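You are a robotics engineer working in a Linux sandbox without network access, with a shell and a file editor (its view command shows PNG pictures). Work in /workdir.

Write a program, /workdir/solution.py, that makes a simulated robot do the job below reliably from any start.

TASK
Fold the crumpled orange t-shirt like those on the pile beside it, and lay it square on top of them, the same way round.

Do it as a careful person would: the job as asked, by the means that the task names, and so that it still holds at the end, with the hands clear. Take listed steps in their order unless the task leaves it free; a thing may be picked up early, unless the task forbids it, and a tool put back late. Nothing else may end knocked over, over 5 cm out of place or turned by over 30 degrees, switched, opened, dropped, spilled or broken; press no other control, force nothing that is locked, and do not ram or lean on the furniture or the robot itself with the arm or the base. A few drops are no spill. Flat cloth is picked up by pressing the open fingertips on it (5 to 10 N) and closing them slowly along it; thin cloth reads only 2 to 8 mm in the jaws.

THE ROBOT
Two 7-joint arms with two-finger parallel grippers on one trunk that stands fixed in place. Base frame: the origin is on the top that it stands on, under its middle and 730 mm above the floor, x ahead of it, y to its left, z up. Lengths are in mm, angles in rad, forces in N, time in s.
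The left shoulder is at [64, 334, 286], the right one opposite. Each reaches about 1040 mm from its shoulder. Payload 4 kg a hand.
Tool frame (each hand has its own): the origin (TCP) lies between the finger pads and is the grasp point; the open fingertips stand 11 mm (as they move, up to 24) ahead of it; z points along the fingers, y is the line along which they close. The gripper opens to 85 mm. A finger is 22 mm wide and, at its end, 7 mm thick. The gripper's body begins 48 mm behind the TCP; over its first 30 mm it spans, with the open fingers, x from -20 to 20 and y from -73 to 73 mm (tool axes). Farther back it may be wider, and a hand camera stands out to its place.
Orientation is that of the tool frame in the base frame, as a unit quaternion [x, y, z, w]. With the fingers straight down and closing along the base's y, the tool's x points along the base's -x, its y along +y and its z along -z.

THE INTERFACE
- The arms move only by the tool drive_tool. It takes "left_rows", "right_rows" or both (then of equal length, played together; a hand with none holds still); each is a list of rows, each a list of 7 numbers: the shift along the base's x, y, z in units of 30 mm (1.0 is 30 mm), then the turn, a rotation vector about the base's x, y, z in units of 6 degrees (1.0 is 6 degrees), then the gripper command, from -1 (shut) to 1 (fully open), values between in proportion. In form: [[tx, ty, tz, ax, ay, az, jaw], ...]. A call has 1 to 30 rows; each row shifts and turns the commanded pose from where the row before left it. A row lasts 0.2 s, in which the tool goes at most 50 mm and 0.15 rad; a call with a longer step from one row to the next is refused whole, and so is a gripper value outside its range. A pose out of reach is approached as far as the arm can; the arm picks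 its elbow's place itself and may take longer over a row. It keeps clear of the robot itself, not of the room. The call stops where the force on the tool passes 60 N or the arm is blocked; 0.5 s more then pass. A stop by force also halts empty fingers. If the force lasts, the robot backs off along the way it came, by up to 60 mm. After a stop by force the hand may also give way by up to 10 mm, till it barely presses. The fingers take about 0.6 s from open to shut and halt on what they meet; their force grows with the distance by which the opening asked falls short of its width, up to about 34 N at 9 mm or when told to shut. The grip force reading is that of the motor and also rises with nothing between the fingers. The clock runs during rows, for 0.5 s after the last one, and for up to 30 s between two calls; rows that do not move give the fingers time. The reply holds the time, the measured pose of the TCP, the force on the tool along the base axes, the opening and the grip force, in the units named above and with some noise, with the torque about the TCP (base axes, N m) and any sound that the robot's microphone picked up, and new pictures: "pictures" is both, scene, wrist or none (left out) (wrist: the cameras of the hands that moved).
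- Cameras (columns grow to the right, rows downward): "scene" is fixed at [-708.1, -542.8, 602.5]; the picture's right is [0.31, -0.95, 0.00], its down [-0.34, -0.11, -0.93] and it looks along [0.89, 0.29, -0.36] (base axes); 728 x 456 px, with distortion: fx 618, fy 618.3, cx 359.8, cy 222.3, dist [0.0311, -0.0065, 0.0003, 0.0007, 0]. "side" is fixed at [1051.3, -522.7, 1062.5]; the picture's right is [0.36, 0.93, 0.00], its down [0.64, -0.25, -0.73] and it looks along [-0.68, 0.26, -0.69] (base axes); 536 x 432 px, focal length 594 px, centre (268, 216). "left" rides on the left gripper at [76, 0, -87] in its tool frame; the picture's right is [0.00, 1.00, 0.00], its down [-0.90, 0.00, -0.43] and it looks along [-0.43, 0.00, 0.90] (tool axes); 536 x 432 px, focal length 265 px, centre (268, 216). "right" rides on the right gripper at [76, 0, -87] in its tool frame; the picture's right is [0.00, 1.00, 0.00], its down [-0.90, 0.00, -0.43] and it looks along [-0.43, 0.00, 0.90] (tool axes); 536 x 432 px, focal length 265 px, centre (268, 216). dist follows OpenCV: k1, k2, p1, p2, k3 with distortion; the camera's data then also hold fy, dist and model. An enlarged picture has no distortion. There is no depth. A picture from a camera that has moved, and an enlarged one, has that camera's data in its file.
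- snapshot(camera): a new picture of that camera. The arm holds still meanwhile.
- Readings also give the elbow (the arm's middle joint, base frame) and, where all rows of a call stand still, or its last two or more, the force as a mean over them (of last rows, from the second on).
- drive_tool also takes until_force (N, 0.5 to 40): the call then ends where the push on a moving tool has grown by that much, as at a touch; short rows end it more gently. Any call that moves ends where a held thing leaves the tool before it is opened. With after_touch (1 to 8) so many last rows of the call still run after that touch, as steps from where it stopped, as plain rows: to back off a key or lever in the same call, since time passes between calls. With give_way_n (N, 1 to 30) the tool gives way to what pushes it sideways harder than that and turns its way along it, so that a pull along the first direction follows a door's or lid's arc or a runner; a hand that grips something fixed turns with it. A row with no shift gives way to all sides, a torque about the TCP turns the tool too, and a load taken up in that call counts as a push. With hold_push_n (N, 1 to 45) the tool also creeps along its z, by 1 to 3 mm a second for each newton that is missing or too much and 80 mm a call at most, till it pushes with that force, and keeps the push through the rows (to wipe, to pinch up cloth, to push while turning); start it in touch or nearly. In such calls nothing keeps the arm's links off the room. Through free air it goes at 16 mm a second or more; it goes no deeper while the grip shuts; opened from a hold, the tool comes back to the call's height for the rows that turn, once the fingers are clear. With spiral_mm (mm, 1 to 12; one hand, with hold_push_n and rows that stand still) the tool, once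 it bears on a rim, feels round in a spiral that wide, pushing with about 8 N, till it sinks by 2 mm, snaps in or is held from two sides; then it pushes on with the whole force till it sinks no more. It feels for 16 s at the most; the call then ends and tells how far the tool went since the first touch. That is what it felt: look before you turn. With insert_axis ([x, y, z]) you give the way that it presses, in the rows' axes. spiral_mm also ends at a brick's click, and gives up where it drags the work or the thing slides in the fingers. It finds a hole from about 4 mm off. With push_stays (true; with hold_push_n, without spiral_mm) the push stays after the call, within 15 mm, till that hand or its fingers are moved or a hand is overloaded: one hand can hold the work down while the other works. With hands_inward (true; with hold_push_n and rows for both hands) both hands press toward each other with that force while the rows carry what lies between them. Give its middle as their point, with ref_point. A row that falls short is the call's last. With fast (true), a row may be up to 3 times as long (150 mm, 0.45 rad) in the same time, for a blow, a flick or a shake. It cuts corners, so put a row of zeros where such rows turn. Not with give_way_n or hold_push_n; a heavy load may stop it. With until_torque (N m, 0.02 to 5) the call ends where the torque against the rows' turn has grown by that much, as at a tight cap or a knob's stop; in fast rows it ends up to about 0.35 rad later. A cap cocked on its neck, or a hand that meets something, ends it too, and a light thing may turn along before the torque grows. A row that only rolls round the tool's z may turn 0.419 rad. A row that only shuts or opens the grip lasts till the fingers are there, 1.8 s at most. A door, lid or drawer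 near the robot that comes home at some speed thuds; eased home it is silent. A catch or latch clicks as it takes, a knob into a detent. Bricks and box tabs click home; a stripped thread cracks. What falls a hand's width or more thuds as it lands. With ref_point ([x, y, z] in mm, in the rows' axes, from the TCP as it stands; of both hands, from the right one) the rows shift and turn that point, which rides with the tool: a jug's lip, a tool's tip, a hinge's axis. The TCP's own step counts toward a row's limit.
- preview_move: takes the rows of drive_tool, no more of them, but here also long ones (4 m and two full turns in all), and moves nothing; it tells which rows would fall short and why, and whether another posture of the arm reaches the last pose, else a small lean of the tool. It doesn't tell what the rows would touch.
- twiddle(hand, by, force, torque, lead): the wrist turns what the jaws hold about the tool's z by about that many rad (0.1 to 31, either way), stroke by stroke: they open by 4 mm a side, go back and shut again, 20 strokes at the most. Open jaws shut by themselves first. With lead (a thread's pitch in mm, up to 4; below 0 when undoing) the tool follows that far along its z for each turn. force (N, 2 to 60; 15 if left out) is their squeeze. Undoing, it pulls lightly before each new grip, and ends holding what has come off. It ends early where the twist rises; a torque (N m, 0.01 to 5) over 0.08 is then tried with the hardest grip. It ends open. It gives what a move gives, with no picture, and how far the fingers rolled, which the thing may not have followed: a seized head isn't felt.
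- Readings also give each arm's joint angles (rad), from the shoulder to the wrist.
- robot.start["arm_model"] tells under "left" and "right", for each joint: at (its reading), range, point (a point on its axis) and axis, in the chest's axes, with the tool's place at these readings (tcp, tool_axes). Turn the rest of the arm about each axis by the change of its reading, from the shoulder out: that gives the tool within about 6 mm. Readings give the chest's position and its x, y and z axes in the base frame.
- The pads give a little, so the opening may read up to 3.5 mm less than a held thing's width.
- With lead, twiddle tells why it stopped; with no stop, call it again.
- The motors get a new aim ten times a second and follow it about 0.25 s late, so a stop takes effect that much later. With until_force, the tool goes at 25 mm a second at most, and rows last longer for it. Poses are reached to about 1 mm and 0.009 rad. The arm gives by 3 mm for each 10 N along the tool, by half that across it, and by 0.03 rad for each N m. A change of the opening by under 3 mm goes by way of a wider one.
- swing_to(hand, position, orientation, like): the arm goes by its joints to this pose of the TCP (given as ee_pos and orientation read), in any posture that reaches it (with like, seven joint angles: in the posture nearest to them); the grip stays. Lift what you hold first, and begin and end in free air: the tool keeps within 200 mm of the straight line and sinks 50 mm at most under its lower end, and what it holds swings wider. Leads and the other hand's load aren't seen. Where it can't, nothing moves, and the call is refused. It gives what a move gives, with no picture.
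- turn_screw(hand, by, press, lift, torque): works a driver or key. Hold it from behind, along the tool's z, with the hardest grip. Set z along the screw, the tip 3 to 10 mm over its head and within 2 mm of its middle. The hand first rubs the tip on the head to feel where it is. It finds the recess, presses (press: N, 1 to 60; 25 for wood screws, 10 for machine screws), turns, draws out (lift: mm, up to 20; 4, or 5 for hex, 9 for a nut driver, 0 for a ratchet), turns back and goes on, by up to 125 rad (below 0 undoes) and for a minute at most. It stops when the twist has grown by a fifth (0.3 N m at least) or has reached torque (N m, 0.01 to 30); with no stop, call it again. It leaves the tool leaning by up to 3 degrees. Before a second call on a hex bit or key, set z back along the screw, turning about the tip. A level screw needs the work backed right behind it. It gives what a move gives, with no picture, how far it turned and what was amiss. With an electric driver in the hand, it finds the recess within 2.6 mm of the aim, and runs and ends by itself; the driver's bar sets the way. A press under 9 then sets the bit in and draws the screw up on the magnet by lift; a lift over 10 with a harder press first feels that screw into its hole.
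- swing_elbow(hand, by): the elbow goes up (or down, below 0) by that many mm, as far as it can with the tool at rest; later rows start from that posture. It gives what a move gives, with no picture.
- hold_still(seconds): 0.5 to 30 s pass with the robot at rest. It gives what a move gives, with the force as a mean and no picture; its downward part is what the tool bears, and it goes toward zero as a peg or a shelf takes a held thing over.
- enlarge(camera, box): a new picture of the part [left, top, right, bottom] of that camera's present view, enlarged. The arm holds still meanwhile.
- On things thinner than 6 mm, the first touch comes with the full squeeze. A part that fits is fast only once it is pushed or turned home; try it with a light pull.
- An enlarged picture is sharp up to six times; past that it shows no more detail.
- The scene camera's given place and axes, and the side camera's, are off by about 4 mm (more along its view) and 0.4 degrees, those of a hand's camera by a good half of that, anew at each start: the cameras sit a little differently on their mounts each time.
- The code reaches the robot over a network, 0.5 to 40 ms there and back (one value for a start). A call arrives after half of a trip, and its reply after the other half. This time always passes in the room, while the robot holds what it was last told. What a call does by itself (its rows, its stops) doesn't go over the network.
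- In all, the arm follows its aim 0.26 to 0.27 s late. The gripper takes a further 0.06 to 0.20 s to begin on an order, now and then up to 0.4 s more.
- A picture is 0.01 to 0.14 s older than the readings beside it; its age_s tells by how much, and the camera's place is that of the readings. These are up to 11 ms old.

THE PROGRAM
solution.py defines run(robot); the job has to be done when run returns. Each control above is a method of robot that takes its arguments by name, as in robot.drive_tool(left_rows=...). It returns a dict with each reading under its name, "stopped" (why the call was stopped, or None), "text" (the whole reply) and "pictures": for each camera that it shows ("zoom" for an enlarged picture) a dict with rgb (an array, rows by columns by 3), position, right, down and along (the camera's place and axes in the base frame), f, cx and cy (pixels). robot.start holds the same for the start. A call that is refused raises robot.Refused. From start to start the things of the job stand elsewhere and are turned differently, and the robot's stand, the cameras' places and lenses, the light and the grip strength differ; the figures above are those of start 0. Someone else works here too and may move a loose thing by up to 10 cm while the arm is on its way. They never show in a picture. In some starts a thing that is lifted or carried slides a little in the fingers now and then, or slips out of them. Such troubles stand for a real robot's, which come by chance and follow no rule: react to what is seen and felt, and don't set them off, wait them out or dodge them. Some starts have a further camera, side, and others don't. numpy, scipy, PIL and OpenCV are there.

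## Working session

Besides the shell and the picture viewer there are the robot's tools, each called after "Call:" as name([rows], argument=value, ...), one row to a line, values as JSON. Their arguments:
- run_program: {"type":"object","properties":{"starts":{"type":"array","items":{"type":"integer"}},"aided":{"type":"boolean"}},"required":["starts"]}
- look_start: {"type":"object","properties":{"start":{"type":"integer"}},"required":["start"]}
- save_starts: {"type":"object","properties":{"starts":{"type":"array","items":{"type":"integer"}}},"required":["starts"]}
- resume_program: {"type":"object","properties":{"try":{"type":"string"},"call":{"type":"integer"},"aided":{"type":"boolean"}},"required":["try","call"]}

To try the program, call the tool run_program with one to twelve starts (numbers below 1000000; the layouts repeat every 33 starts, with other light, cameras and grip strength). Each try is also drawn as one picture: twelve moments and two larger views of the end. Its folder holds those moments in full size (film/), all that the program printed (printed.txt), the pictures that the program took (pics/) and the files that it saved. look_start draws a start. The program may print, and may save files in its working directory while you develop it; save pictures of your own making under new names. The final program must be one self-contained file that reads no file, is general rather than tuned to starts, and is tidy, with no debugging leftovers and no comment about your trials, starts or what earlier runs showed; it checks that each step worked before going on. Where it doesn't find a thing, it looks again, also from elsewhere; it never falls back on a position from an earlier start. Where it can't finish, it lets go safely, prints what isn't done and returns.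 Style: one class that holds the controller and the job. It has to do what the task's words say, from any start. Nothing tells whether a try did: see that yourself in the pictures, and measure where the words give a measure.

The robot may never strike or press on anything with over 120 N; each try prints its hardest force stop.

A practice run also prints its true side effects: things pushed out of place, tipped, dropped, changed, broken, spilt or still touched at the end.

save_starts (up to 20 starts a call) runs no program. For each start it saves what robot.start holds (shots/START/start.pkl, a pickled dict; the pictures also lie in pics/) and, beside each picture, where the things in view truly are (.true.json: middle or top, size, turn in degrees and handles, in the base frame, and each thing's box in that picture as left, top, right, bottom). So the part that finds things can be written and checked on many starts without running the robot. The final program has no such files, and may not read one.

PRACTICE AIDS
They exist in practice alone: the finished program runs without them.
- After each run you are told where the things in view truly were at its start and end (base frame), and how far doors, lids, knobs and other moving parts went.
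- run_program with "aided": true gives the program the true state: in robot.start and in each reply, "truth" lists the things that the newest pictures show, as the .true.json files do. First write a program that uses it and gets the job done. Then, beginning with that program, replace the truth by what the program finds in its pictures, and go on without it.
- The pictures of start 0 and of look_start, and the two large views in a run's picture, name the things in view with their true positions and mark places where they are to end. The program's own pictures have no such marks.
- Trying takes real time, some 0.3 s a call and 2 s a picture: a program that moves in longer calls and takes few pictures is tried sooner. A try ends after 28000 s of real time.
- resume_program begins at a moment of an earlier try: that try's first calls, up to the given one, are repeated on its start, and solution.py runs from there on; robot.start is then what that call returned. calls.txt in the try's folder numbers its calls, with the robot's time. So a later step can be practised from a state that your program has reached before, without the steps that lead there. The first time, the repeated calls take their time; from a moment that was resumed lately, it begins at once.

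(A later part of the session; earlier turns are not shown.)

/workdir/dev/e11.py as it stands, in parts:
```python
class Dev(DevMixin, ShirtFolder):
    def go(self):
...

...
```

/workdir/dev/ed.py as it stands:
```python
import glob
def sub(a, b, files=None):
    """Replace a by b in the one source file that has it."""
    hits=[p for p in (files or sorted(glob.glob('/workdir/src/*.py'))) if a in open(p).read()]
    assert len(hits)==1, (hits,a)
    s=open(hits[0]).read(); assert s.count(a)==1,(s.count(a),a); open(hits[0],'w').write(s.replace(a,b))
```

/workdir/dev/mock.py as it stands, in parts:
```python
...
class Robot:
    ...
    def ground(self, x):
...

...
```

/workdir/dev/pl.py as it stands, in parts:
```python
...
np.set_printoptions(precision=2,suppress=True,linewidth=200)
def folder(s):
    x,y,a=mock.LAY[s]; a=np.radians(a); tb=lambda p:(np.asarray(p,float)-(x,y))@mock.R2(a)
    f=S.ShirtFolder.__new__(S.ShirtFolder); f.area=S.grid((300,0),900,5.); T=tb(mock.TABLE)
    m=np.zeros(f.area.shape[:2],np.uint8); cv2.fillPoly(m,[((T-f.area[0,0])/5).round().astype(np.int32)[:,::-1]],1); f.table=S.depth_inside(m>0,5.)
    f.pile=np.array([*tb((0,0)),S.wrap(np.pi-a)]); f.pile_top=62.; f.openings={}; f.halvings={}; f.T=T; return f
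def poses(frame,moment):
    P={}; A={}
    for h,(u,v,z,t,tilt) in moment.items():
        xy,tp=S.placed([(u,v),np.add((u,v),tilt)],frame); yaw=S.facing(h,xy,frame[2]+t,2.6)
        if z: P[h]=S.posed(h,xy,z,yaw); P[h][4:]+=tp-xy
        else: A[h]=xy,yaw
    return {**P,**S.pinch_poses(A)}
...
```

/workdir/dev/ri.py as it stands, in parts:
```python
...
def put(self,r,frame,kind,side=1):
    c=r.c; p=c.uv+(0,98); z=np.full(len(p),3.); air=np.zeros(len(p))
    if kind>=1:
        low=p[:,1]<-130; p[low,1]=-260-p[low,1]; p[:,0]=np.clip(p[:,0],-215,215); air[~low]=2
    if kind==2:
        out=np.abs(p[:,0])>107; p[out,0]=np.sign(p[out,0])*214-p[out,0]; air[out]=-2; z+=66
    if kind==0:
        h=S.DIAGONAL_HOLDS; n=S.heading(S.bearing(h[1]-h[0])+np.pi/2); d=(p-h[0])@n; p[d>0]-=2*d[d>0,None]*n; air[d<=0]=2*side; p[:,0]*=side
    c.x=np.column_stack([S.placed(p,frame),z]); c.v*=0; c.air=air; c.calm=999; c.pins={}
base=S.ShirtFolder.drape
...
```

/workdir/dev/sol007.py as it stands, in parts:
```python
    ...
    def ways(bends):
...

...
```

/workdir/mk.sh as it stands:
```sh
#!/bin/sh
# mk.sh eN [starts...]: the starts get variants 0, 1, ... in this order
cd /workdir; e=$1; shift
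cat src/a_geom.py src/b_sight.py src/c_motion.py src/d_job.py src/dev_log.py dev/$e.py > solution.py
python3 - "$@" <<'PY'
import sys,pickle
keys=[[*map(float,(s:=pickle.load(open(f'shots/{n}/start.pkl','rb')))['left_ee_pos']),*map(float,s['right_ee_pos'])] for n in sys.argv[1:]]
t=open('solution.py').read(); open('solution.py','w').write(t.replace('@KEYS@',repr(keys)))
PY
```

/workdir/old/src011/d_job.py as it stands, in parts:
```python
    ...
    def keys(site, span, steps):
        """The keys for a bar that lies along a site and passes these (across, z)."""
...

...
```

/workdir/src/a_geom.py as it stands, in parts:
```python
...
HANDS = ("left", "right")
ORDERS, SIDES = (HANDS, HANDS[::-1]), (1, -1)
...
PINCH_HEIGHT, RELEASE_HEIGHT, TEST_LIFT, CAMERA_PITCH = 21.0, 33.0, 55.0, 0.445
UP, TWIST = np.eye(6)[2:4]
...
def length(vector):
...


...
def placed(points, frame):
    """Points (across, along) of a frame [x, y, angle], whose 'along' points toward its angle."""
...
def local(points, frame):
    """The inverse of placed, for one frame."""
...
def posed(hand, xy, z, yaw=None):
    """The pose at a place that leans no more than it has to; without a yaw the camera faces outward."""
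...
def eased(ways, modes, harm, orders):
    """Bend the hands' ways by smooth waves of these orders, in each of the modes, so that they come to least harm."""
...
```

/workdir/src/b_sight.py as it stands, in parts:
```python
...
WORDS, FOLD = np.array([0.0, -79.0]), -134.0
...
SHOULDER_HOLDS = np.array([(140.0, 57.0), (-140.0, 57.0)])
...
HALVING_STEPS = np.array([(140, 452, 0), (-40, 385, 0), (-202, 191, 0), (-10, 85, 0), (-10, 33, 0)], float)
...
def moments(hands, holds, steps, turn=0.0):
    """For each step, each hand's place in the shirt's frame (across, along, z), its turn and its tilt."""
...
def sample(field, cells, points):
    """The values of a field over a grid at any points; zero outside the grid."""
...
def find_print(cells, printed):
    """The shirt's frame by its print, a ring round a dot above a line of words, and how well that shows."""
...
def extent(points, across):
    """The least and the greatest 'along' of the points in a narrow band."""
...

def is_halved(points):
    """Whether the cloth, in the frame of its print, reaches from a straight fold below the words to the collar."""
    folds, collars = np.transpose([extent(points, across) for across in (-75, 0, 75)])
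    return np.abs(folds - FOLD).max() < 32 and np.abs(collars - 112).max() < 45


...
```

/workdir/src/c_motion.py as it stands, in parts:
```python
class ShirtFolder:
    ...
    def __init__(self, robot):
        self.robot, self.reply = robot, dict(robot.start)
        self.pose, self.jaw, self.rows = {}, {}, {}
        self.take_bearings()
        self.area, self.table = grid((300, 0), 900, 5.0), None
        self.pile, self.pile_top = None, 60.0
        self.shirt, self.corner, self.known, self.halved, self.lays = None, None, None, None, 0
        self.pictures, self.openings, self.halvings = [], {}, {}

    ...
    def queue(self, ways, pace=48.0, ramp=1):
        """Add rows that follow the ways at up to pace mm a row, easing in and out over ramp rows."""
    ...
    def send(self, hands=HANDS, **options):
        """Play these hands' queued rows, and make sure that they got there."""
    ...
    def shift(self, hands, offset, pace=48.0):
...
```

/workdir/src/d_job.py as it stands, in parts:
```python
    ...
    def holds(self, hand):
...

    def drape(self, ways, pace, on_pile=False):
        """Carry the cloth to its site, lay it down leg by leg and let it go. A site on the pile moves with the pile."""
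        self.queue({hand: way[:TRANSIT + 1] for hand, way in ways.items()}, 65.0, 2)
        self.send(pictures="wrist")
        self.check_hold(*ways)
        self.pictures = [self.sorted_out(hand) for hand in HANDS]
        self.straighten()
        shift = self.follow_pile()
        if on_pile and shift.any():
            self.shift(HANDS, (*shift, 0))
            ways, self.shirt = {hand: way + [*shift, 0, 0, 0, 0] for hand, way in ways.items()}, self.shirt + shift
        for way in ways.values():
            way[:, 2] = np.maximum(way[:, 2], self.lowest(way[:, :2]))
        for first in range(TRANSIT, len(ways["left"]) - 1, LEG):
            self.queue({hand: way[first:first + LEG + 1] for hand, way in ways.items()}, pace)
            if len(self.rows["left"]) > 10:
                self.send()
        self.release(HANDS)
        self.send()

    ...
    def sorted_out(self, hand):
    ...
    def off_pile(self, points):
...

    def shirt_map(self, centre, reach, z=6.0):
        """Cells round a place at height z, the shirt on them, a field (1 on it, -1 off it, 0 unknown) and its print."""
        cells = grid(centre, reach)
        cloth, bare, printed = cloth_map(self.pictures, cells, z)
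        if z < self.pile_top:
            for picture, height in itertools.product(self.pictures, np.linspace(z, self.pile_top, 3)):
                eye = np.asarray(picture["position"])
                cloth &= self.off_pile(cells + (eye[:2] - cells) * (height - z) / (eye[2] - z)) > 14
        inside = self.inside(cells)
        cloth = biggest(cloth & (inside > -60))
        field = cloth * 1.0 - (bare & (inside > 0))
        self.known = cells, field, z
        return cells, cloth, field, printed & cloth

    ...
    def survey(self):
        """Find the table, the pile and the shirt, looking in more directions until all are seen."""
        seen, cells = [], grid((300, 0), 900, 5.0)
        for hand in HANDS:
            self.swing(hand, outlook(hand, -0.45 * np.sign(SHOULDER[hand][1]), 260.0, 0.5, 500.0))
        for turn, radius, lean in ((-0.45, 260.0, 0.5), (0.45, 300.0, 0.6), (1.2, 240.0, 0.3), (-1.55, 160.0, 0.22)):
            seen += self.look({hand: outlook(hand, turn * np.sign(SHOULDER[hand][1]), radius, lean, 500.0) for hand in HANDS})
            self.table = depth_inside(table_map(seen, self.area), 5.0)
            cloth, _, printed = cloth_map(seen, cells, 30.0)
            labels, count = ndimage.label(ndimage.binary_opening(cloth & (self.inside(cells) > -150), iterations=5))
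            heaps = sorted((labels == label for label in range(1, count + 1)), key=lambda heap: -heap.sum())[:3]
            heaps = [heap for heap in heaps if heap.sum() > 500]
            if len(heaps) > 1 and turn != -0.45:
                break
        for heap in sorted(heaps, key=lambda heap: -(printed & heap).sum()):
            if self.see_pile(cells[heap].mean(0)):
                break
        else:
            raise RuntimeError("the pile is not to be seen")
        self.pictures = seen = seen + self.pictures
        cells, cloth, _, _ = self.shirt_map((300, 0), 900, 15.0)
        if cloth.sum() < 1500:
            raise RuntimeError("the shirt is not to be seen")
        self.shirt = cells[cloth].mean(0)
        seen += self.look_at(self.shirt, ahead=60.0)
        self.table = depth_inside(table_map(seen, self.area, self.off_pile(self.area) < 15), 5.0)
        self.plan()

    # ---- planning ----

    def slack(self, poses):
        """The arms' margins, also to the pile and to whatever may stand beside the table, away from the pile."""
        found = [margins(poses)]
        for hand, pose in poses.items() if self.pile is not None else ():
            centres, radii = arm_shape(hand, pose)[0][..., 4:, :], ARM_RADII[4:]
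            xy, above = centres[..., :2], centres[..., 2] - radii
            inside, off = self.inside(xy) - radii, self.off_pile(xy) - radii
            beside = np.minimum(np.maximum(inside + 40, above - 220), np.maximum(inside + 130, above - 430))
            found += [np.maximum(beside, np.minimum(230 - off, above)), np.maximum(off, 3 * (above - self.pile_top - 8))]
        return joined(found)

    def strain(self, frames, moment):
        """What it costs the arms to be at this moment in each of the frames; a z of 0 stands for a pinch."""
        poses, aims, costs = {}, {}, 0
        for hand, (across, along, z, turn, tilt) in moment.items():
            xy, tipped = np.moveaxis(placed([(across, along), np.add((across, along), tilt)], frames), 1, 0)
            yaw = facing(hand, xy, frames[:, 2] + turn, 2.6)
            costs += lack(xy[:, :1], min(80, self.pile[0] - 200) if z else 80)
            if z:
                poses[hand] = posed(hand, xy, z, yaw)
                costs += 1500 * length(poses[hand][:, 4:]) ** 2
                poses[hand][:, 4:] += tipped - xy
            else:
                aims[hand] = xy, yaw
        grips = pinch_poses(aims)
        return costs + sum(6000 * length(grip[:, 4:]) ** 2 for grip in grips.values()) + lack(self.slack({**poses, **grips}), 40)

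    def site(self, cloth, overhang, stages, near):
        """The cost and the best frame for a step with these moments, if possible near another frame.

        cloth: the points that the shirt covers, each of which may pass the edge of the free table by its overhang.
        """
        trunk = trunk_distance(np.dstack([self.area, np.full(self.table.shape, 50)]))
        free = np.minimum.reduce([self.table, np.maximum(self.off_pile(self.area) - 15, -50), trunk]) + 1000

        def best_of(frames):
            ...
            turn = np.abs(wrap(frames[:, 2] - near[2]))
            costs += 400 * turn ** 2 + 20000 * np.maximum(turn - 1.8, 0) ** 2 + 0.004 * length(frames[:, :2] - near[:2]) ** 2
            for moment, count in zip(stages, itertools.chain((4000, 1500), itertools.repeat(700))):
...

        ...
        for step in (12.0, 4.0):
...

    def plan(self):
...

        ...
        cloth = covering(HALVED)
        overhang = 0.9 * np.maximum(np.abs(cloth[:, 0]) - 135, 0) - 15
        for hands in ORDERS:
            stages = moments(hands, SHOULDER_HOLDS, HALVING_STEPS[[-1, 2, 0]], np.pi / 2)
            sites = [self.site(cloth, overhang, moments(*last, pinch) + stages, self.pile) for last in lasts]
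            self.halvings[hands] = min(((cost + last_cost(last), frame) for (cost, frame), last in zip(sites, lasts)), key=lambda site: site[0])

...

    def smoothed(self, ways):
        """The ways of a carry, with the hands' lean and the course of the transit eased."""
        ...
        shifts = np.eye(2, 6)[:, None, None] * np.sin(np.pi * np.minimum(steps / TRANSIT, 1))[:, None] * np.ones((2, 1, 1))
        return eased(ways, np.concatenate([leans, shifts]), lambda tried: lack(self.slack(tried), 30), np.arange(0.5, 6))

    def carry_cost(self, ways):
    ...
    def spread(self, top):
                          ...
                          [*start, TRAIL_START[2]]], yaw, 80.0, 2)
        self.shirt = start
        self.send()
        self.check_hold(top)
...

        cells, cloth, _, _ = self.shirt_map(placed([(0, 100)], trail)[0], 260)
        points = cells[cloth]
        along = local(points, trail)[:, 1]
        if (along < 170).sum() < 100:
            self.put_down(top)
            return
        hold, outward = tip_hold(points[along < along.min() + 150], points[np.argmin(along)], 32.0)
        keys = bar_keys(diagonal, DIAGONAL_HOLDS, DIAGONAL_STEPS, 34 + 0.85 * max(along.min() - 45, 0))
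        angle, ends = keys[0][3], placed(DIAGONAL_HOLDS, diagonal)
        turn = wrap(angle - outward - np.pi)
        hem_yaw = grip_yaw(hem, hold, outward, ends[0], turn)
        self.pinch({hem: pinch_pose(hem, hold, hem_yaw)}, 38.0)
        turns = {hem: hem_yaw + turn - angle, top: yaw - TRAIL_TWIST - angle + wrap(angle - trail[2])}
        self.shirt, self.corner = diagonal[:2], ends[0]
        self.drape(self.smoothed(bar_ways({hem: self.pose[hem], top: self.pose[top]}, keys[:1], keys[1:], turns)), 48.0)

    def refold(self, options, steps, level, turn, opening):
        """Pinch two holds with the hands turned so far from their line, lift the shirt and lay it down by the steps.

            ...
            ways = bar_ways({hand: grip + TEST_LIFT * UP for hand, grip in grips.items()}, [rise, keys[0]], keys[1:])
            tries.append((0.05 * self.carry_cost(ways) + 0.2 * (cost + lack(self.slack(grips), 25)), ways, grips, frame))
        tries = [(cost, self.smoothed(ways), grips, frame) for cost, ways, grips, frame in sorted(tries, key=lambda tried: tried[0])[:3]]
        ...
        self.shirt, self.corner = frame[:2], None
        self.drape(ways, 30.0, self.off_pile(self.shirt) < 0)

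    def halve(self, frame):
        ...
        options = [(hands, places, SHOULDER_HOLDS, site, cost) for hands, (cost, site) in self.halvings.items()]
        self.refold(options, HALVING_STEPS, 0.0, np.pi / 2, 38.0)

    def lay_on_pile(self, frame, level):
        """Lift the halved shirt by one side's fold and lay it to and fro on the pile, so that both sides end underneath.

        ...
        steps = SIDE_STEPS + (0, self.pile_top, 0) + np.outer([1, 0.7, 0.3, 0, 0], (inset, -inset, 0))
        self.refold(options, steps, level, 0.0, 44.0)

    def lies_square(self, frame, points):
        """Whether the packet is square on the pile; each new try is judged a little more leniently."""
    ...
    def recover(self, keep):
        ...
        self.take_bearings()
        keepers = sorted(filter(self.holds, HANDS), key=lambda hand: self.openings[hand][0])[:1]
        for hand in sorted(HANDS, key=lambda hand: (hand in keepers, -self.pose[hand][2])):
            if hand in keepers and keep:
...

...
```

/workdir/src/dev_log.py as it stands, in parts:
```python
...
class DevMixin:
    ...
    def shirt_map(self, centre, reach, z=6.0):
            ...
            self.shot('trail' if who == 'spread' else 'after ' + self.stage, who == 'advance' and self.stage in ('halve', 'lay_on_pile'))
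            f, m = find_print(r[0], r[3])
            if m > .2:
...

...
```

View /workdir/dev/o.png

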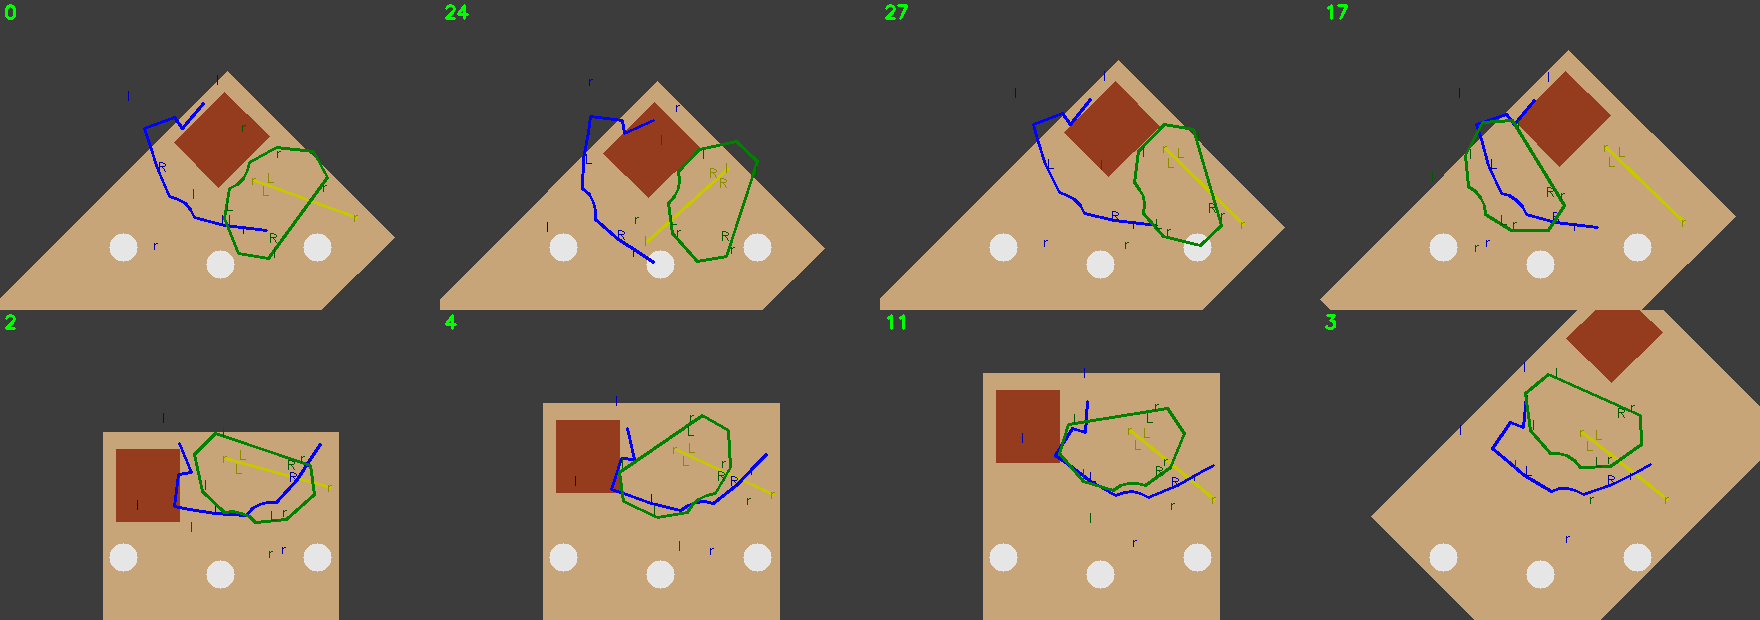

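```bash
cd /workdir; python3 - <<'E'
import sys; sys.path.insert(0,'dev')
from ed import sub
sub('''    def shirt_map(self''','''    def lowest(self, points):
        """How low a hand may let go of the cloth, for the pile's sake."""
        return self.pile_top + RELEASE_HEIGHT - 2 * np.maximum(self.off_pile(points) - 35, 0)

    def shirt_map(self''',['src/d_job.py'])
sub("poses[hand] = posed(hand, xy, z, yaw)\n","poses[hand] = posed(hand, xy, np.maximum(z, self.lowest(xy)), yaw)\n")
sub("free = np.minimum.reduce([self.table, np.maximum(self.off_pile(self.area) - 15, -50), trunk]) + 1000","free = np.minimum.reduce([self.table, np.maximum(self.off_pile(self.area) - 15, -30), 2 * trunk]) + 1000")
sub("""        overhang = 0.9 * np.maximum(np.abs(cloth[:, 0]) - 135, 0) - 15
        for hands in ORDERS:
            stages = moments(hands, SHOULDER_HOLDS, HALVING_STEPS[[-1, 2, 0]], np.pi / 2)
            sites = [self.site(cloth, overhang, moments(*last, pinch) + stages, self.pile) for last in lasts]
""","""        overhangs = [np.interp(cloth[:, 0] * np.sign(holds[0, 0]), (-215, -110, -70, 135, 215), (55, 30, -15, -15, 55)) for _, holds in lasts]
        for hands in ORDERS:
            stages = moments(hands, SHOULDER_HOLDS, HALVING_STEPS[[-1, 2, 0]], np.pi / 2)
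            sites = [self.site(cloth, overhang, moments(*last, pinch) + stages, self.pile) for last, overhang in zip(lasts, overhangs)]
""")
sub("if z: P[h]=S.posed(h,xy,z,yaw);","if z: P[h]=S.posed(h,xy,max(z,F[0].lowest(xy)),yaw);",['dev/pl.py'])
sub("f.T=T; return f","f.T=T; F[:]=[f]; return f",['dev/pl.py'])
sub("def folder(s):","F=[]\ndef folder(s):",['dev/pl.py'])
sub("c.x=np.column_stack([S.placed(p,frame),z]);","c.x=np.column_stack([S.placed(p,frame),z]); c.x[:,2]=np.maximum(z,r.ground(c.x)+1);",['dev/ri.py'])
E
./mk.sh e11; python3 dev/pl.py 0 24 27 17 2 4 11 3
```

```text
0 t 2.2 halvings [2938, 4109] openings {'right': 6994, 'left': 8992}
     trail 943 [217.  -60.   -1.5] 22(m38@77 l0.1) 0(m74@31 l0.0) 245(m49@1 l0.4)
     diag 3113 [322.  -79.   -2.4] 170(m29@78 l0.0) 0(m68@79 l0.0) 568(m26@19 l0.3)
     half 2469 [ 302.  -161.     2.3] 311(m30@70 l0.2) 273(m39@63 l0.4) 298(m26@68 l0.1) 216(m42@19 l0.0)
24 t 2.1 halvings [14934, 16119] openings {'right': 22696, 'left': 29340}
     trail 1473 [193.  -21.   -1.6] 486(m24@51 l0.3) 44(m33@14 l0.0) 235(m52@2 l0.4)
     diag 6289 [298.  -52.   -2.4] 1868(m8@16 l0.0) 0(m69@63 l0.0) 1052(m18@1 l0.3)
     half 5832 [ 287.  -122.     2.4] 209(m43@16 l0.2) 205(m39@63 l0.4) 946(m17@70 l0.0) 1152(m45@19 l0.0)
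27 t 2.3 halvings [1722, 2756] openings {'right': 4377, 'left': 6003}
     trail 771 [ 396.  -219.    -2.3] 50(m43@1 l0.2) 0(m79@31 l0.0) 232(m52@2 l0.4)
     diag 1884 [298.   26.    2.5] 102(m29@62 l0.0) 18(m47@0 l0.1) 116(m29@54 l0.0)
     half 1627 [ 322.  -192.     2.3] 38(m36@70 l0.1) 292(m39@63 l0.4) 153(m29@70 l0.2) 24(m36@19 l0.1)
17 t 2.4 halvings [1848, 2470] openings {'right': 4024, 'left': 4546}
     trail 739 [ 400.  -223.    -2.3] 42(m40@18 l0.2) 0(m79@31 l0.0) 231(m52@2 l0.4)
     diag 1437 [294.   18.    2.4] 9(m36@32 l0.0) 26(m46@0 l0.1) 132(m29@54 l0.0)
     half 1665 [ 314.  -180.     2.3] 86(m49@19 l0.1) 290(m39@63 l0.4) 57(m34@70 l0.1) 15(m40@19 l0.1)
2 t 2.2 halvings [2151, 3973] openings {'right': 3757, 'left': 8949}
     trail 611 [396.  -18.   -1.8] 0(m48@1 l0.0) 0(m106@23 l0.0) 317(m41@0 l0.5)
     diag 995 [329.  -95.   -2.7] 15(m36@16 l0.0) 2(m38@70 l0.0) 235(m32@19 l0.3)
     half 648 [314.  -33.    2.8] 41(m33@39 l0.0) 19(m39@63 l0.1) 21(m35@70 l0.0) 9(m40@1 l0.1)
4 t 2.4 halvings [910, 2225] openings {'right': 1924, 'left': 2986}
     trail 634 [446.  -60.   -2.1] 3(m44@1 l0.0) 0(m167@23 l0.0) 348(m41@0 l0.5)
     diag 380 [ 345. -103.   -3.] 23(m46@60 l0.1) 4(m38@70 l0.0) 63(m43@19 l0.2)
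     half 480 [376.  -68.    2.9] 10(m36@40 l0.0) 6(m38@61 l0.0) 0(m49@70 l0.0) 8(m39@19 l0.1)
11 t 2.5 halvings [1512, 2854] openings {'right': 2280, 'left': 3352}
     trail 688 [ 496.  -103.    -2.3] 8(m44@1 l0.1) 0(m129@0 l0.0) 405(m41@0 l0.5)
     diag 79 [ 380.  -115.    -3.2] 12(m50@19 l0.0) 5(m39@67 l0.1) 5(m44@19 l0.1)
     half 521 [419.  -64.    3.1] 1(m39@40 l0.0) 4(m38@60 l0.0) 0(m74@70 l0.0) 5(m41@19 l0.1)
3 t 2.7 halvings [7367, 8242] openings {'right': 8169, 'left': 9102}
     trail 703 [ 485.  -142.    -2.2] 2(m44@1 l0.0) 0(m105@0 l0.0) 332(m41@0 l0.5)
     diag 99 [ 392. -103.    3.] 0(m53@19 l0.0) 12(m42@0 l0.1) 0(m39@54 l0.0)
     half 627 [ 493.  -130.     2.7] 0(m40@78 l0.0) 0(m142@19 l0.0) 103(m41@0 l0.3) 0(m48@19 l0.0)
```

View /workdir/dev/o.png

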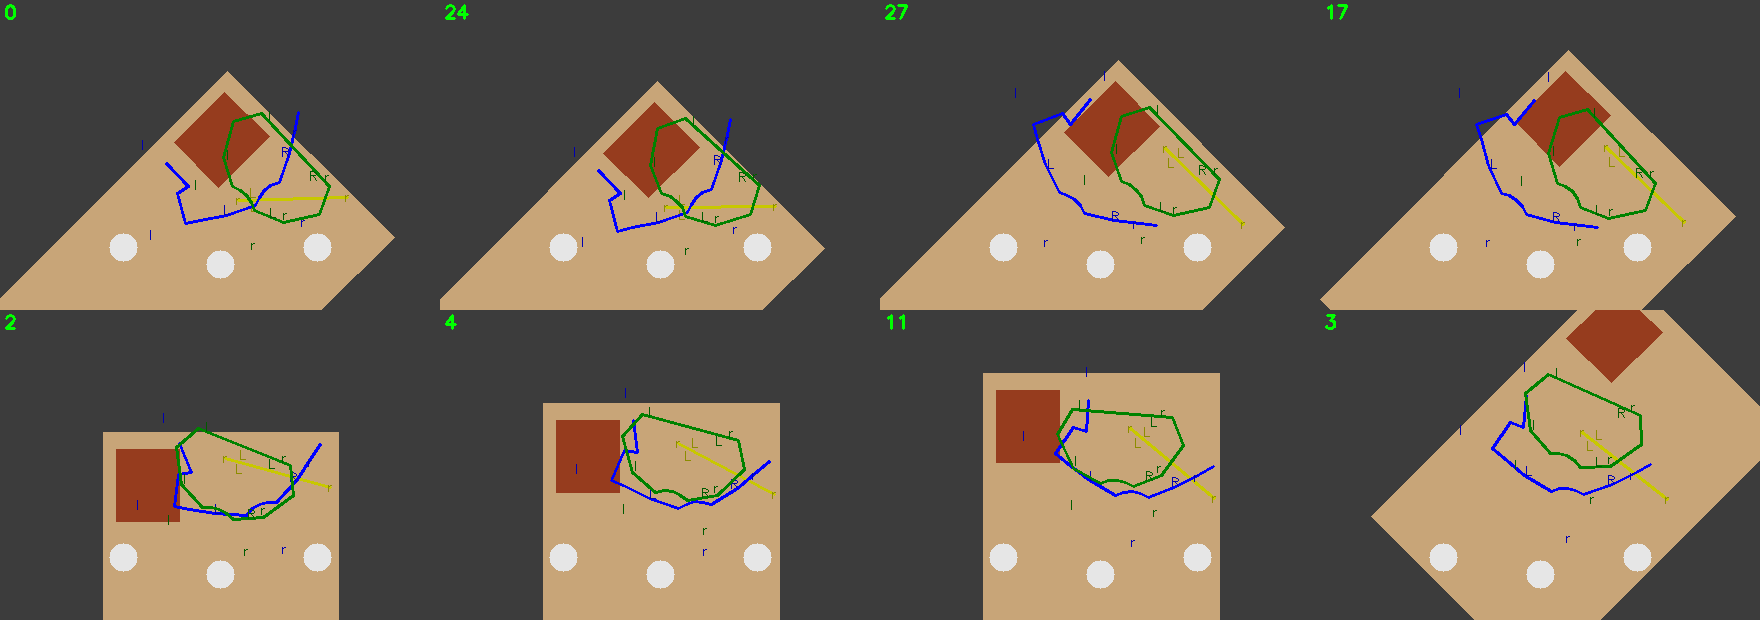

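```bash
cd /workdir; python3 - <<'E'
import sys; sys.path.insert(0,'dev')
from ed import sub
J=['src/d_job.py']
sub("(-215, -110, -70, 135, 215), (55, 30, -15, -15, 55))","(-215, -130, -95, 135, 215), (28, 24, -15, -15, 40))")
sub('''def is_halved(points):
    """Whether the cloth, in the frame of its print, reaches from a straight fold below the words to the collar."""
    folds, collars = np.transpose([extent(points, across) for across in (-75, 0, 75)])
    return np.abs(folds - FOLD).max() < 32 and np.abs(collars - 112).max() < 45
''','''def is_halved(cells, field, frame):
    """Whether the cloth, in the frame of its print, reaches from a straight fold below the words to the collar."""
    probes = list(itertools.product((-75, 0, 75), (FOLD - 32, FOLD + 32, 67, 157)))
    return (sample(field, cells, placed(probes, frame)) * np.tile((-1, 1, 1, -1), 3)).min() > -0.5
''')
sub("self.shirt, self.corner, self.known, self.halved, self.lays = None, None, None, None, 0","self.shirt, self.corner, self.known, self.halved = None, None, None, None\n        self.state, self.lays = \"loose\", 0")
sub('''    def drape(self, ways, pace, on_pile=False):
        """Carry the cloth to its site, lay it down leg by leg and let it go. A site on the pile moves with the pile."""
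        self.queue(''','''    def drape(self, ways, pace, outcome):
        """Carry the cloth to its site, lay it down leg by leg and let it go. A site on the pile moves with the pile."""
        self.state = "loose"
        self.queue(''')
sub('''        self.pictures = [self.sorted_out(hand) for hand in HANDS]
''','''        self.state, self.pictures = outcome, [self.sorted_out(hand) for hand in HANDS]
''')
sub("if on_pile and shift.any():",'if outcome == "laid" and shift.any():')
sub("return cells, cloth, field, printed & cloth","return cells, cloth, field, printed")
sub("""        self.shirt = start
        self.send()""","""        self.shirt, self.state = start, "loose"
        self.send()""")
sub("self.shirt, self.corner = diagonal[:2], ends[0]","self.shirt, self.corner = placed([(0, 30)], diagonal)[0], ends[0]")
sub("keys[:1], keys[1:], turns)), 48.0)",'keys[:1], keys[1:], turns)), 48.0, "loose")')
sub("def refold(self, options, steps, level, turn, opening):","def refold(self, options, steps, level, turn, opening, outcome):")
sub("self.drape(ways, 30.0, self.off_pile(self.shirt) < 0)","self.drape(ways, 30.0, outcome)")
sub("np.pi / 2, 38.0)",'np.pi / 2, 38.0, "halved")')
sub("level, 0.0, 44.0)",'level, 0.0, 44.0, "laid")')
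sub('''        self.shirt = cells[cloth].mean(0)
        frame, match = find_print(cells, printed)
        points = local(cells[cloth], frame)
        if match > 0.25 and level and self.halved is not None and self.off_pile(cells[cloth]).max() < 70:
            if self.lies_square(frame, cells[cloth]):
                return True
            self.lay_on_pile(frame, level)
        elif match > 0.25 and not level and is_halved(points):
            self.halved = points
            self.lay_on_pile(frame, level)
        else:
            self.halved = None
            frame,''','''        points = cells[cloth]
        self.shirt = points[np.argmin(length(points - points.mean(0)))]
        frame, match = find_print(cells, printed & ndimage.binary_dilation(cloth, iterations=8))
        if self.state == "laid" and match > 0.25 and self.off_pile(points).max() < 70:
            if self.lies_square(frame, points):
                return True
            self.lay_on_pile(frame, level)
        elif self.state == "halved" and match > 0.25 and is_halved(cells, field, frame):
            self.halved = local(points, frame)
            self.lay_on_pile(frame, level)
        else:
            frame,''')
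sub("""        keepers = sorted(filter(self.holds, HANDS), key=lambda hand: self.openings[hand][0])[:1]
""","""        aloft = [hand for hand in HANDS if self.holds(hand) and self.pose[hand][2] > self.pile_top + 90]
        keepers = sorted(aloft, key=lambda hand: self.openings[hand][0])[:1]
""")
sub("f, m = find_print(r[0], r[3])","f, m = find_print(r[0], r[3] & ndimage.binary_dilation(r[1], iterations=8))")
E
./mk.sh e11; python3 dev/pl.py 0 24 27 17 2 4 11 3; cp dev/o.png dev/o1.png;  python3 dev/ri.py 0 24 27 17 2 4 11 3 2>&1 | cut -c1-400
```

```text
0 t 2.3 halvings [5557, 5579] openings {'right': 9601, 'left': 11635}
     trail 943 [217.  -60.   -1.5] 22(m38@77 l0.1) 0(m74@31 l0.0) 245(m49@1 l0.4)
     diag 3101 [322.  -79.   -2.4] 170(m29@78 l0.0) 0(m68@79 l0.0) 568(m26@19 l0.3)
     half 5087 [ 291.  -177.     2.3] 1082(m13@70 l0.2) 417(m33@41 l0.5) 605(m19@68 l0.1) 713(m39@19 l0.1)
24 t 2.2 halvings [21812, 24234] openings {'right': 29688, 'left': 36263}
     trail 1473 [193.  -21.   -1.6] 486(m24@51 l0.3) 44(m33@14 l0.0) 235(m52@2 l0.4)
     diag 6403 [298.  -52.   -2.4] 1868(m8@16 l0.0) 0(m69@63 l0.0) 1052(m18@1 l0.3)
     half 12711 [ 279.  -142.     2.3] 1863(m13@70 l0.3) 272(m39@63 l0.4) 2391(m10@68 l0.0) 1992(m45@19 l0.0)
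27 t 2.5 halvings [2952, 2938] openings {'right': 5632, 'left': 7253}
     trail 771 [ 396.  -219.    -2.3] 50(m43@1 l0.2) 0(m79@31 l0.0) 232(m52@2 l0.4)
     diag 1909 [298.   26.    2.5] 102(m29@62 l0.0) 18(m47@0 l0.1) 116(m29@54 l0.0)
     half 2857 [ 310.  -208.     2.4] 589(m18@70 l0.1) 390(m39@63 l0.5) 273(m29@68 l0.2) 176(m30@19 l0.1)
17 t 2.5 halvings [2329, 2504] openings {'right': 4591, 'left': 4572}
     trail 945 [ 189.  -138.     1.4] 7(m40@33 l0.0) 0(m53@30 l0.0) 388(m41@0 l0.5)
     diag 1123 [ 244.  -153.     0.7] 102(m29@62 l0.0) 344(m24@35 l0.3) 328(m25@53 l0.0)
     half 2321 [275.   99.    0.5] 88(m37@34 l0.1) 80(m39@63 l0.2) 4(m52@19 l0.1) 153(m42@0 l0.3)
2 t 2.3 halvings [2151, 3973] openings {'right': 3757, 'left': 8949}
     trail 611 [396.  -18.   -1.8] 0(m48@1 l0.0) 0(m106@23 l0.0) 317(m41@0 l0.5)
     diag 995 [329.  -95.   -2.7] 15(m36@16 l0.0) 2(m38@70 l0.0) 235(m32@19 l0.3)
     half 648 [314.  -33.    2.8] 41(m33@39 l0.0) 19(m39@63 l0.1) 21(m35@70 l0.0) 9(m40@1 l0.1)
4 t 2.4 halvings [910, 2225] openings {'right': 1924, 'left': 2986}
     trail 634 [446.  -60.   -2.1] 3(m44@1 l0.0) 0(m167@23 l0.0) 348(m41@0 l0.5)
     diag 380 [ 345. -103.   -3.] 23(m46@60 l0.1) 4(m38@70 l0.0) 63(m43@19 l0.2)
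     half 480 [376.  -68.    2.9] 10(m36@40 l0.0) 6(m38@61 l0.0) 0(m49@70 l0.0) 8(m39@19 l0.1)
11 t 2.4 halvings [1512, 2854] openings {'right': 2280, 'left': 3352}
     trail 688 [ 496.  -103.    -2.3] 8(m44@1 l0.1) 0(m129@0 l0.0) 405(m41@0 l0.5)
     diag 79 [ 380.  -115.    -3.2] 12(m50@19 l0.0) 5(m39@67 l0.1) 5(m44@19 l0.1)
     half 521 [419.  -64.    3.1] 1(m39@40 l0.0) 4(m38@60 l0.0) 0(m74@70 l0.0) 5(m41@19 l0.1)
3 t 2.3 halvings [7367, 8242] openings {'right': 8169, 'left': 9102}
     trail 703 [ 485.  -142.    -2.2] 2(m44@1 l0.0) 0(m105@0 l0.0) 332(m41@0 l0.5)
     diag 99 [ 392. -103.    3.] 0(m53@19 l0.0) 12(m42@0 l0.1) 0(m39@54 l0.0)
     half 627 [ 493.  -130.     2.7] 0(m40@78 l0.0) 0(m142@19 l0.0) 103(m41@0 l0.3) 0(m48@19 l0.0)
['pick_up', 'spread', 'halve', 'lay_on_pile']
start 0: t=93 awake=66 calls=35 wall=10 {} [(30, (24, 19), 0.4, 102), (-43, (58, 63), 0.76, 135), (7, (0, 70), 0.6, 220)]
['pick_up', 'spread', 'halve', 'lay_on_pile']
start 24: t=103 awake=75 calls=38 wall=11 {} [(28, (24, 1), 0.44, 95), (-48, (58, 63), 0.84, 88), (0, (0, 33), 0.68, 187)]
['pick_up', 'spread', 'halve', 'lay_on_pile']
start 27: t=106 awake=78 calls=36 wall=12 {} [(8, (0, 23), 0.54, 82), (-26, (57, 63), 0.83, 136), (6, (0, 46), 0.74, 236)]
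['pick_up', 'spread', 'halve', 'lay_on_pile']
start 17: t=98 awake=71 calls=35 wall=11 {(28, 46): -7, (29, 46): -7, (30, 46): -7, (31, 46): -4} [(31, (6, 35), 0.48, 86), (-9, (56, 63), 0.67, 170), (-7, (0, 46), 0.75, 259)]
['pick_up', 'spread', 'halve', 'lay_on_pile']
start 2: t=96 awake=65 calls=35 wall=11 {(1, 23): -16, (2, 23): -15} [(22, (24, 23), 0.42, 129), (7, (55, 63), 0.42, 197), (26, (12, 43), 0.67, 243)]
['pick_up', 'spread', 'halve', 'lay_on_pile']
start 4: t=94 awake=66 calls=35 wall=11 {(1, 23): -24, (2, 23): -23} [(11, (24, 23), 0.53, 134), (21, (64, 61), 0.13, 202), (27, (12, 43), 0.64, 257)]
['pick_up', 'spread', 'halve', 'lay_on_pile']
start 11: t=93 awake=66 calls=35 wall=11 {} [(7, (24, 23), 0.57, 160), (21, (64, 61), 0.13, 210), (28, (12, 43), 0.71, 301)]
['pick_up', 'spread', 'halve', 'lay_on_pile']
start 3: t=93 awake=67 calls=35 wall=11 {} [(8, (24, 23), 0.6, 154), (41, (41, 0), 0.28, 259), (29, (64, 0), 1.09, 487)]
```

View /workdir/dev/o.png

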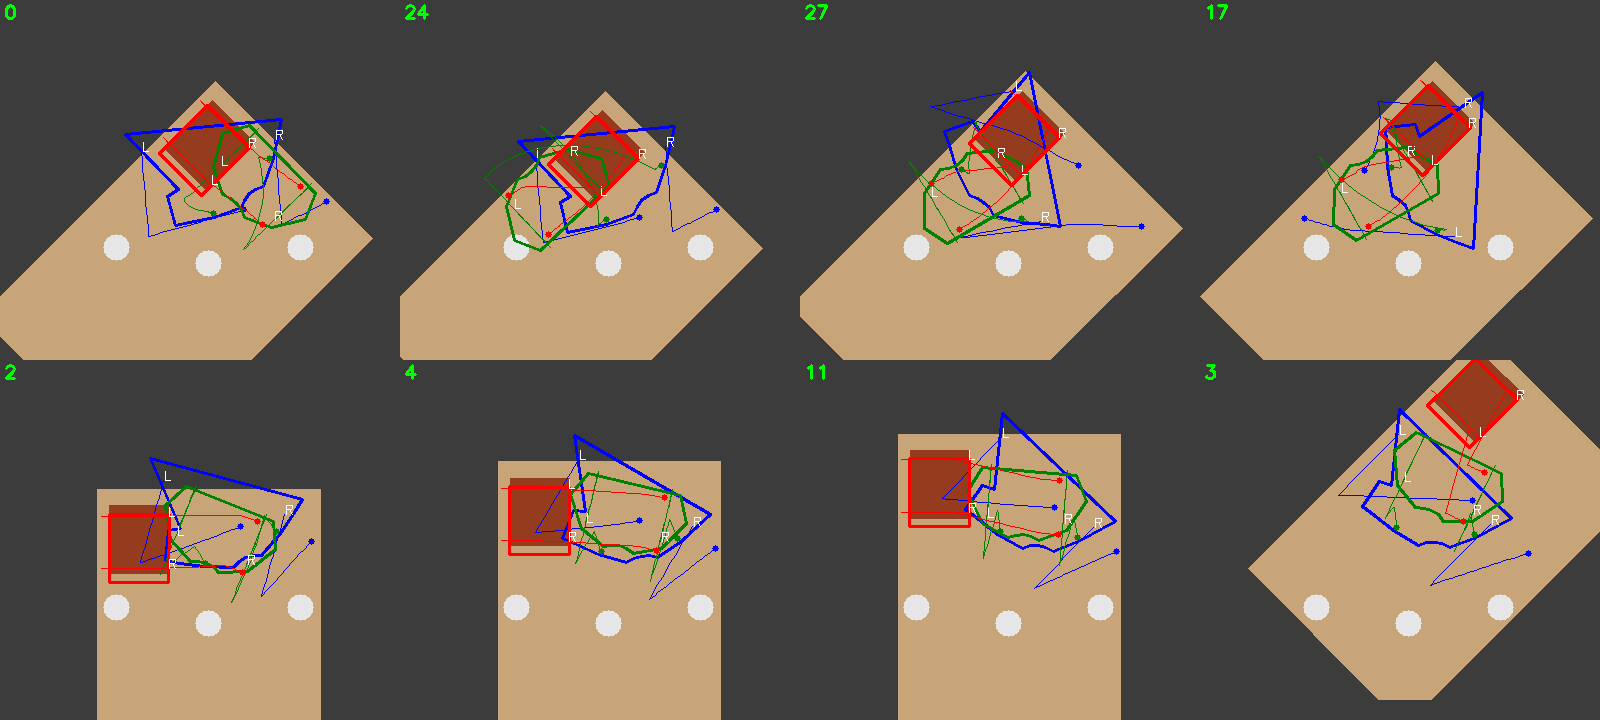

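```bash
cd /workdir; python3 - <<'E'
import sys; sys.path.insert(0,'dev')
from ed import sub
J=['src/d_job.py']
sub("np.minimum(230 - off, above)","np.minimum(280 - off, above)")
sub("costs += 400 * turn ** 2 + 20000 * np.maximum(turn - 1.8, 0) ** 2","costs += 400 * turn ** 2 + 6000 * np.maximum(turn - 1.3, 0) ** 2")
sub('''        for way in ways.values():
            way[:, 2] = np.maximum(way[:, 2], self.lowest(way[:, :2]))
''','''        ways = self.over_pile(ways)
''')
sub('''    def smoothed(self, ways):''','''    def over_pile(self, ways):
        return {hand: way + np.maximum(self.lowest(way[:, :2]) - way[:, 2], 0)[:, None] * UP for hand, way in ways.items()}

    def smoothed(self, ways):''',J)
sub("return eased(ways, np.concatenate([leans, shifts])","return eased(self.over_pile(ways), np.concatenate([leans, shifts])")
sub("tries.append((0.05 * self.carry_cost(ways) +","tries.append((0.05 * self.carry_cost(self.over_pile(ways)) +")
E
./mk.sh e11; python3 dev/pl.py 0 24 27 17 1 23 29 15; cp dev/o.png dev/o1.png;  python3 dev/ri.py 0 24 27 17 1 23 29 15 2>&1 | cut -c1-400
```

```text
0 t 2.1 halvings [3568, 5666] openings {'right': 7614, 'left': 9688}
     trail 888 [268.  -87.   -1.8] 45(m39@77 l0.2) 0(m66@31 l0.0) 242(m51@1 l0.4)
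     diag 3159 [ 310.  -122.    -2.7] 173(m28@16 l0.1) 0(m48@63 l0.0) 679(m21@19 l0.3)
     half 3099 [ 295.  -189.     2.2] 618(m34@70 l0.3) 378(m37@41 l0.5) 254(m29@68 l0.2) 244(m42@19 l0.1)
24 t 2.2 halvings [16962, 24690] openings {'right': 25653, 'left': 31245}
     trail 1517 [193.  -21.   -1.6] 486(m24@51 l0.3) 44(m33@14 l0.0) 235(m52@2 l0.4)
     diag 7174 [295.  -83.   -2.7] 2306(m3@16 l0.0) 0(m59@63 l0.0) 656(m29@19 l0.3)
     half 7860 [ 271.  -149.     2.2] 1776(m26@64 l0.5) 246(m39@63 l0.4) 288(m26@70 l0.1) 1429(m49@34 l0.0)
27 t 2.5 halvings [1926, 3920] openings {'right': 4544, 'left': 6279}
     trail 771 [ 396.  -219.    -2.3] 50(m43@1 l0.2) 0(m79@31 l0.0) 232(m52@2 l0.4)
     diag 1847 [298.   26.    2.5] 102(m29@62 l0.0) 18(m47@0 l0.1) 9(m39@54 l0.0)
     half 1831 [ 314.  -223.     2.2] 179(m33@14 l0.2) 413(m36@41 l0.5) 210(m29@70 l0.3) 43(m34@19 l0.1)
17 t 2.5 halvings [1921, 3117] openings {'right': 4078, 'left': 4824}
     trail 758 [ 400.  -223.    -2.3] 32(m39@18 l0.1) 0(m79@31 l0.0) 231(m52@2 l0.4)
     diag 1399 [298.   26.    2.5] 2(m38@32 l0.0) 18(m47@0 l0.1) 13(m38@54 l0.0)
     half 1738 [ 337.  -254.     2.2] 43(m34@70 l0.0) 338(m39@63 l0.5) 344(m29@70 l0.4) 116(m29@19 l0.1)
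1 t 2.5 halvings [42128, 43133] openings {'right': 43639, 'left': 43884}
     trail 1480 [434.  103.   -2.1] 3(m44@1 l0.0) 0(m156@1 l0.0) 671(m41@0 l0.7)
     diag 31 [395. 271.  -3.] 1(m40@61 l0.0) 0(m40@54 l0.0) 6(m41@18 l0.1)
     half 796 [376.  340.   -3.1] 0(m65@40 l0.0) 1(m38@63 l0.0) 44(m41@18 l0.2) 48(m36@1 l0.1)
23 t 2.5 halvings [41389, 42025] openings {'right': 42348, 'left': 42638}
     trail 740 [430.  -29.   -2.9] 5(m44@1 l0.1) 0(m107@23 l0.0) 364(m41@0 l0.5)
     diag 219 [314.  134.    2.7] 13(m50@1 l0.0) 2(m38@54 l0.0) 5(m42@18 l0.1)
     half 700 [353.  321.    3.1] 0(m70@40 l0.0) 1(m38@63 l0.0) 2(m44@18 l0.0) 59(m34@1 l0.1)
29 t 2.8 halvings [2541, 3336] openings {'right': 3576, 'left': 4123}
     trail 675 [ 446.  -157.    -2.2] 4(m39@77 l0.1) 0(m57@31 l0.0) 262(m47@0 l0.4)
     diag 360 [ 364.  -118.    -3.1] 26(m50@19 l0.1) 0(m60@63 l0.0) 34(m38@54 l0.1)
     half 374 [411.  -41.    2.4] 17(m35@43 l0.0) 0(m74@53 l0.0) 4(m43@0 l0.1) 0(m74@1 l0.0)
15 t 2.7 halvings [7770, 8585] openings {'right': 8717, 'left': 9409}
     trail 576 [ 489.  -161.    -2.2] 0(m39@18 l0.0) 0(m87@0 l0.0) 323(m41@0 l0.5)
     diag 371 [ 376.  -208.    -3.2] 35(m50@19 l0.1) 29(m41@0 l0.1) 158(m34@19 l0.3)
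     half 601 [ 442.  -173.     2.6] 0(m39@78 l0.0) 1(m60@19 l0.0) 125(m41@0 l0.3) 7(m40@19 l0.1)
['pick_up', 'spread', 'halve', 'lay_on_pile']
start 0: t=93 awake=66 calls=36 wall=11 {} [(21, (24, 23), 0.6, 65), (24, (45, 70), 0.56, 132), (29, (0, 70), 0.6, 210)]
['pick_up', 'spread', 'halve', 'lay_on_pile']
start 24: t=93 awake=66 calls=35 wall=11 {} [(23, (24, 23), 0.54, 84), (27, (45, 70), 0.49, 141), (29, (0, 64), 0.6, 197)]
['pick_up', 'spread', 'halve', 'lay_on_pile']
start 27: t=96 awake=69 calls=35 wall=12 {} [(8, (0, 23), 0.55, 82), (23, (46, 70), 0.55, 128), (29, (0, 14), 0.6, 238)]
['pick_up', 'spread', 'halve', 'lay_on_pile']
start 17: t=93 awake=65 calls=35 wall=12 {} [(34, (23, 36), 0.14, 186), (29, (26, 19), 0.48, 125), (24, (0, 14), 0.6, 262)]
['pick_up', 'spread', 'halve', 'lay_on_pile']
start 1: t=96 awake=70 calls=35 wall=10 {(32, 18): -5} [(28, (34, 23), 0.27, 280), (9, (44, 16), 0.38, 307), (-5, (34, 0), 1.56, 252)]
['pick_up', 'spread', 'halve', 'lay_on_pile']
start 23: t=97 awake=70 calls=35 wall=11 {} [(27, (34, 23), 0.2, 268), (9, (44, 16), 0.37, 303), (21, (39, 12), 1.15, 229)]
['pick_up', 'spread', 'halve', 'lay_on_pile']
start 29: t=92 awake=67 calls=35 wall=11 {} [(12, (24, 23), 0.56, 150), (44, (44, 0), 0.07, 257), (30, (64, 0), 0.71, 368)]
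['pick_up', 'spread', 'halve', 'lay_on_pile']
start 15: t=94 awake=68 calls=35 wall=12 {} [(17, (24, 23), 0.55, 112), (40, (24, 19), 0.29, 201), (29, (64, 0), 1.0, 413)]
```

View /workdir/dev/o.png

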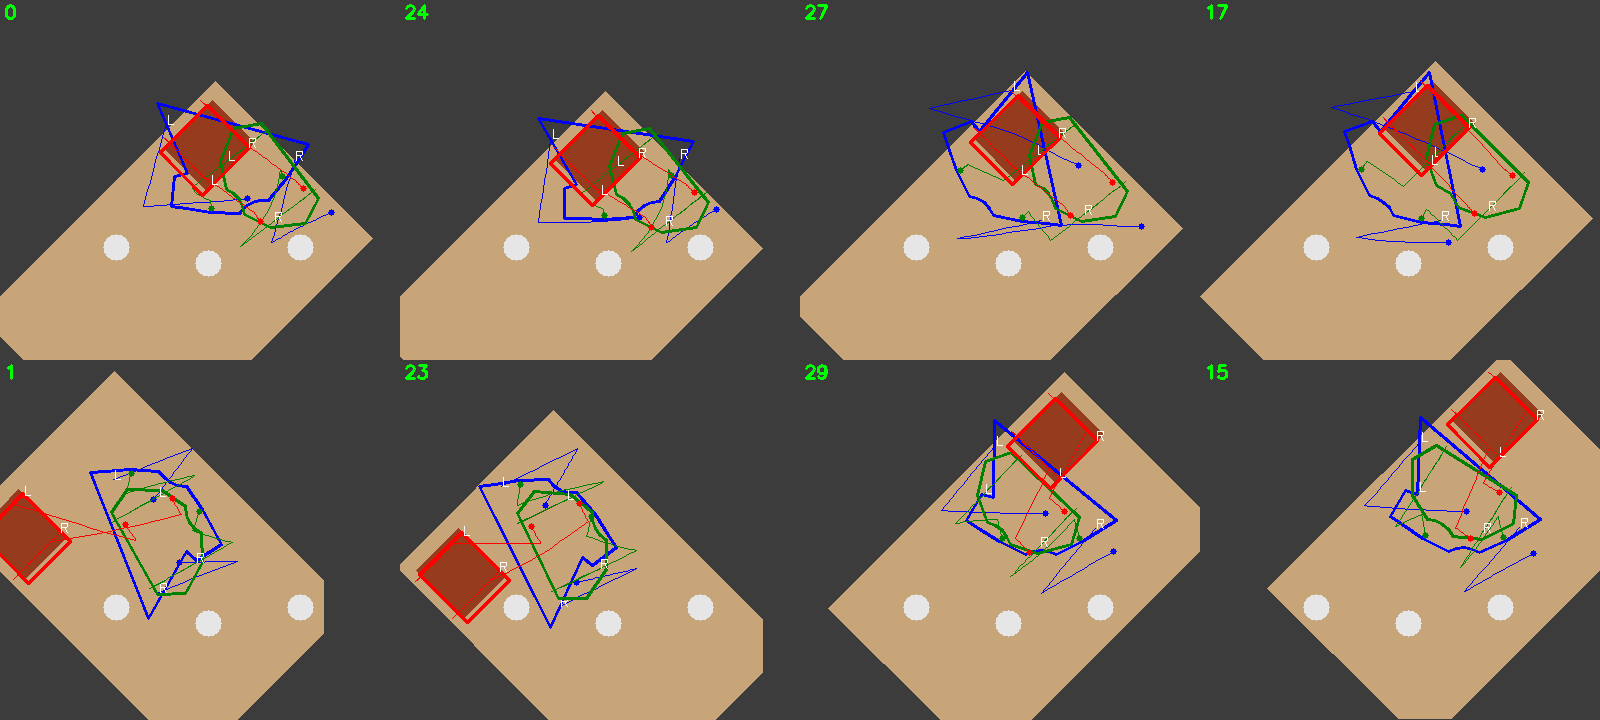

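```bash
cd /workdir; mkdir -p old/src018; cp src/*.py old/src018/; ./mk.sh e11
```

```text
(no output)
```

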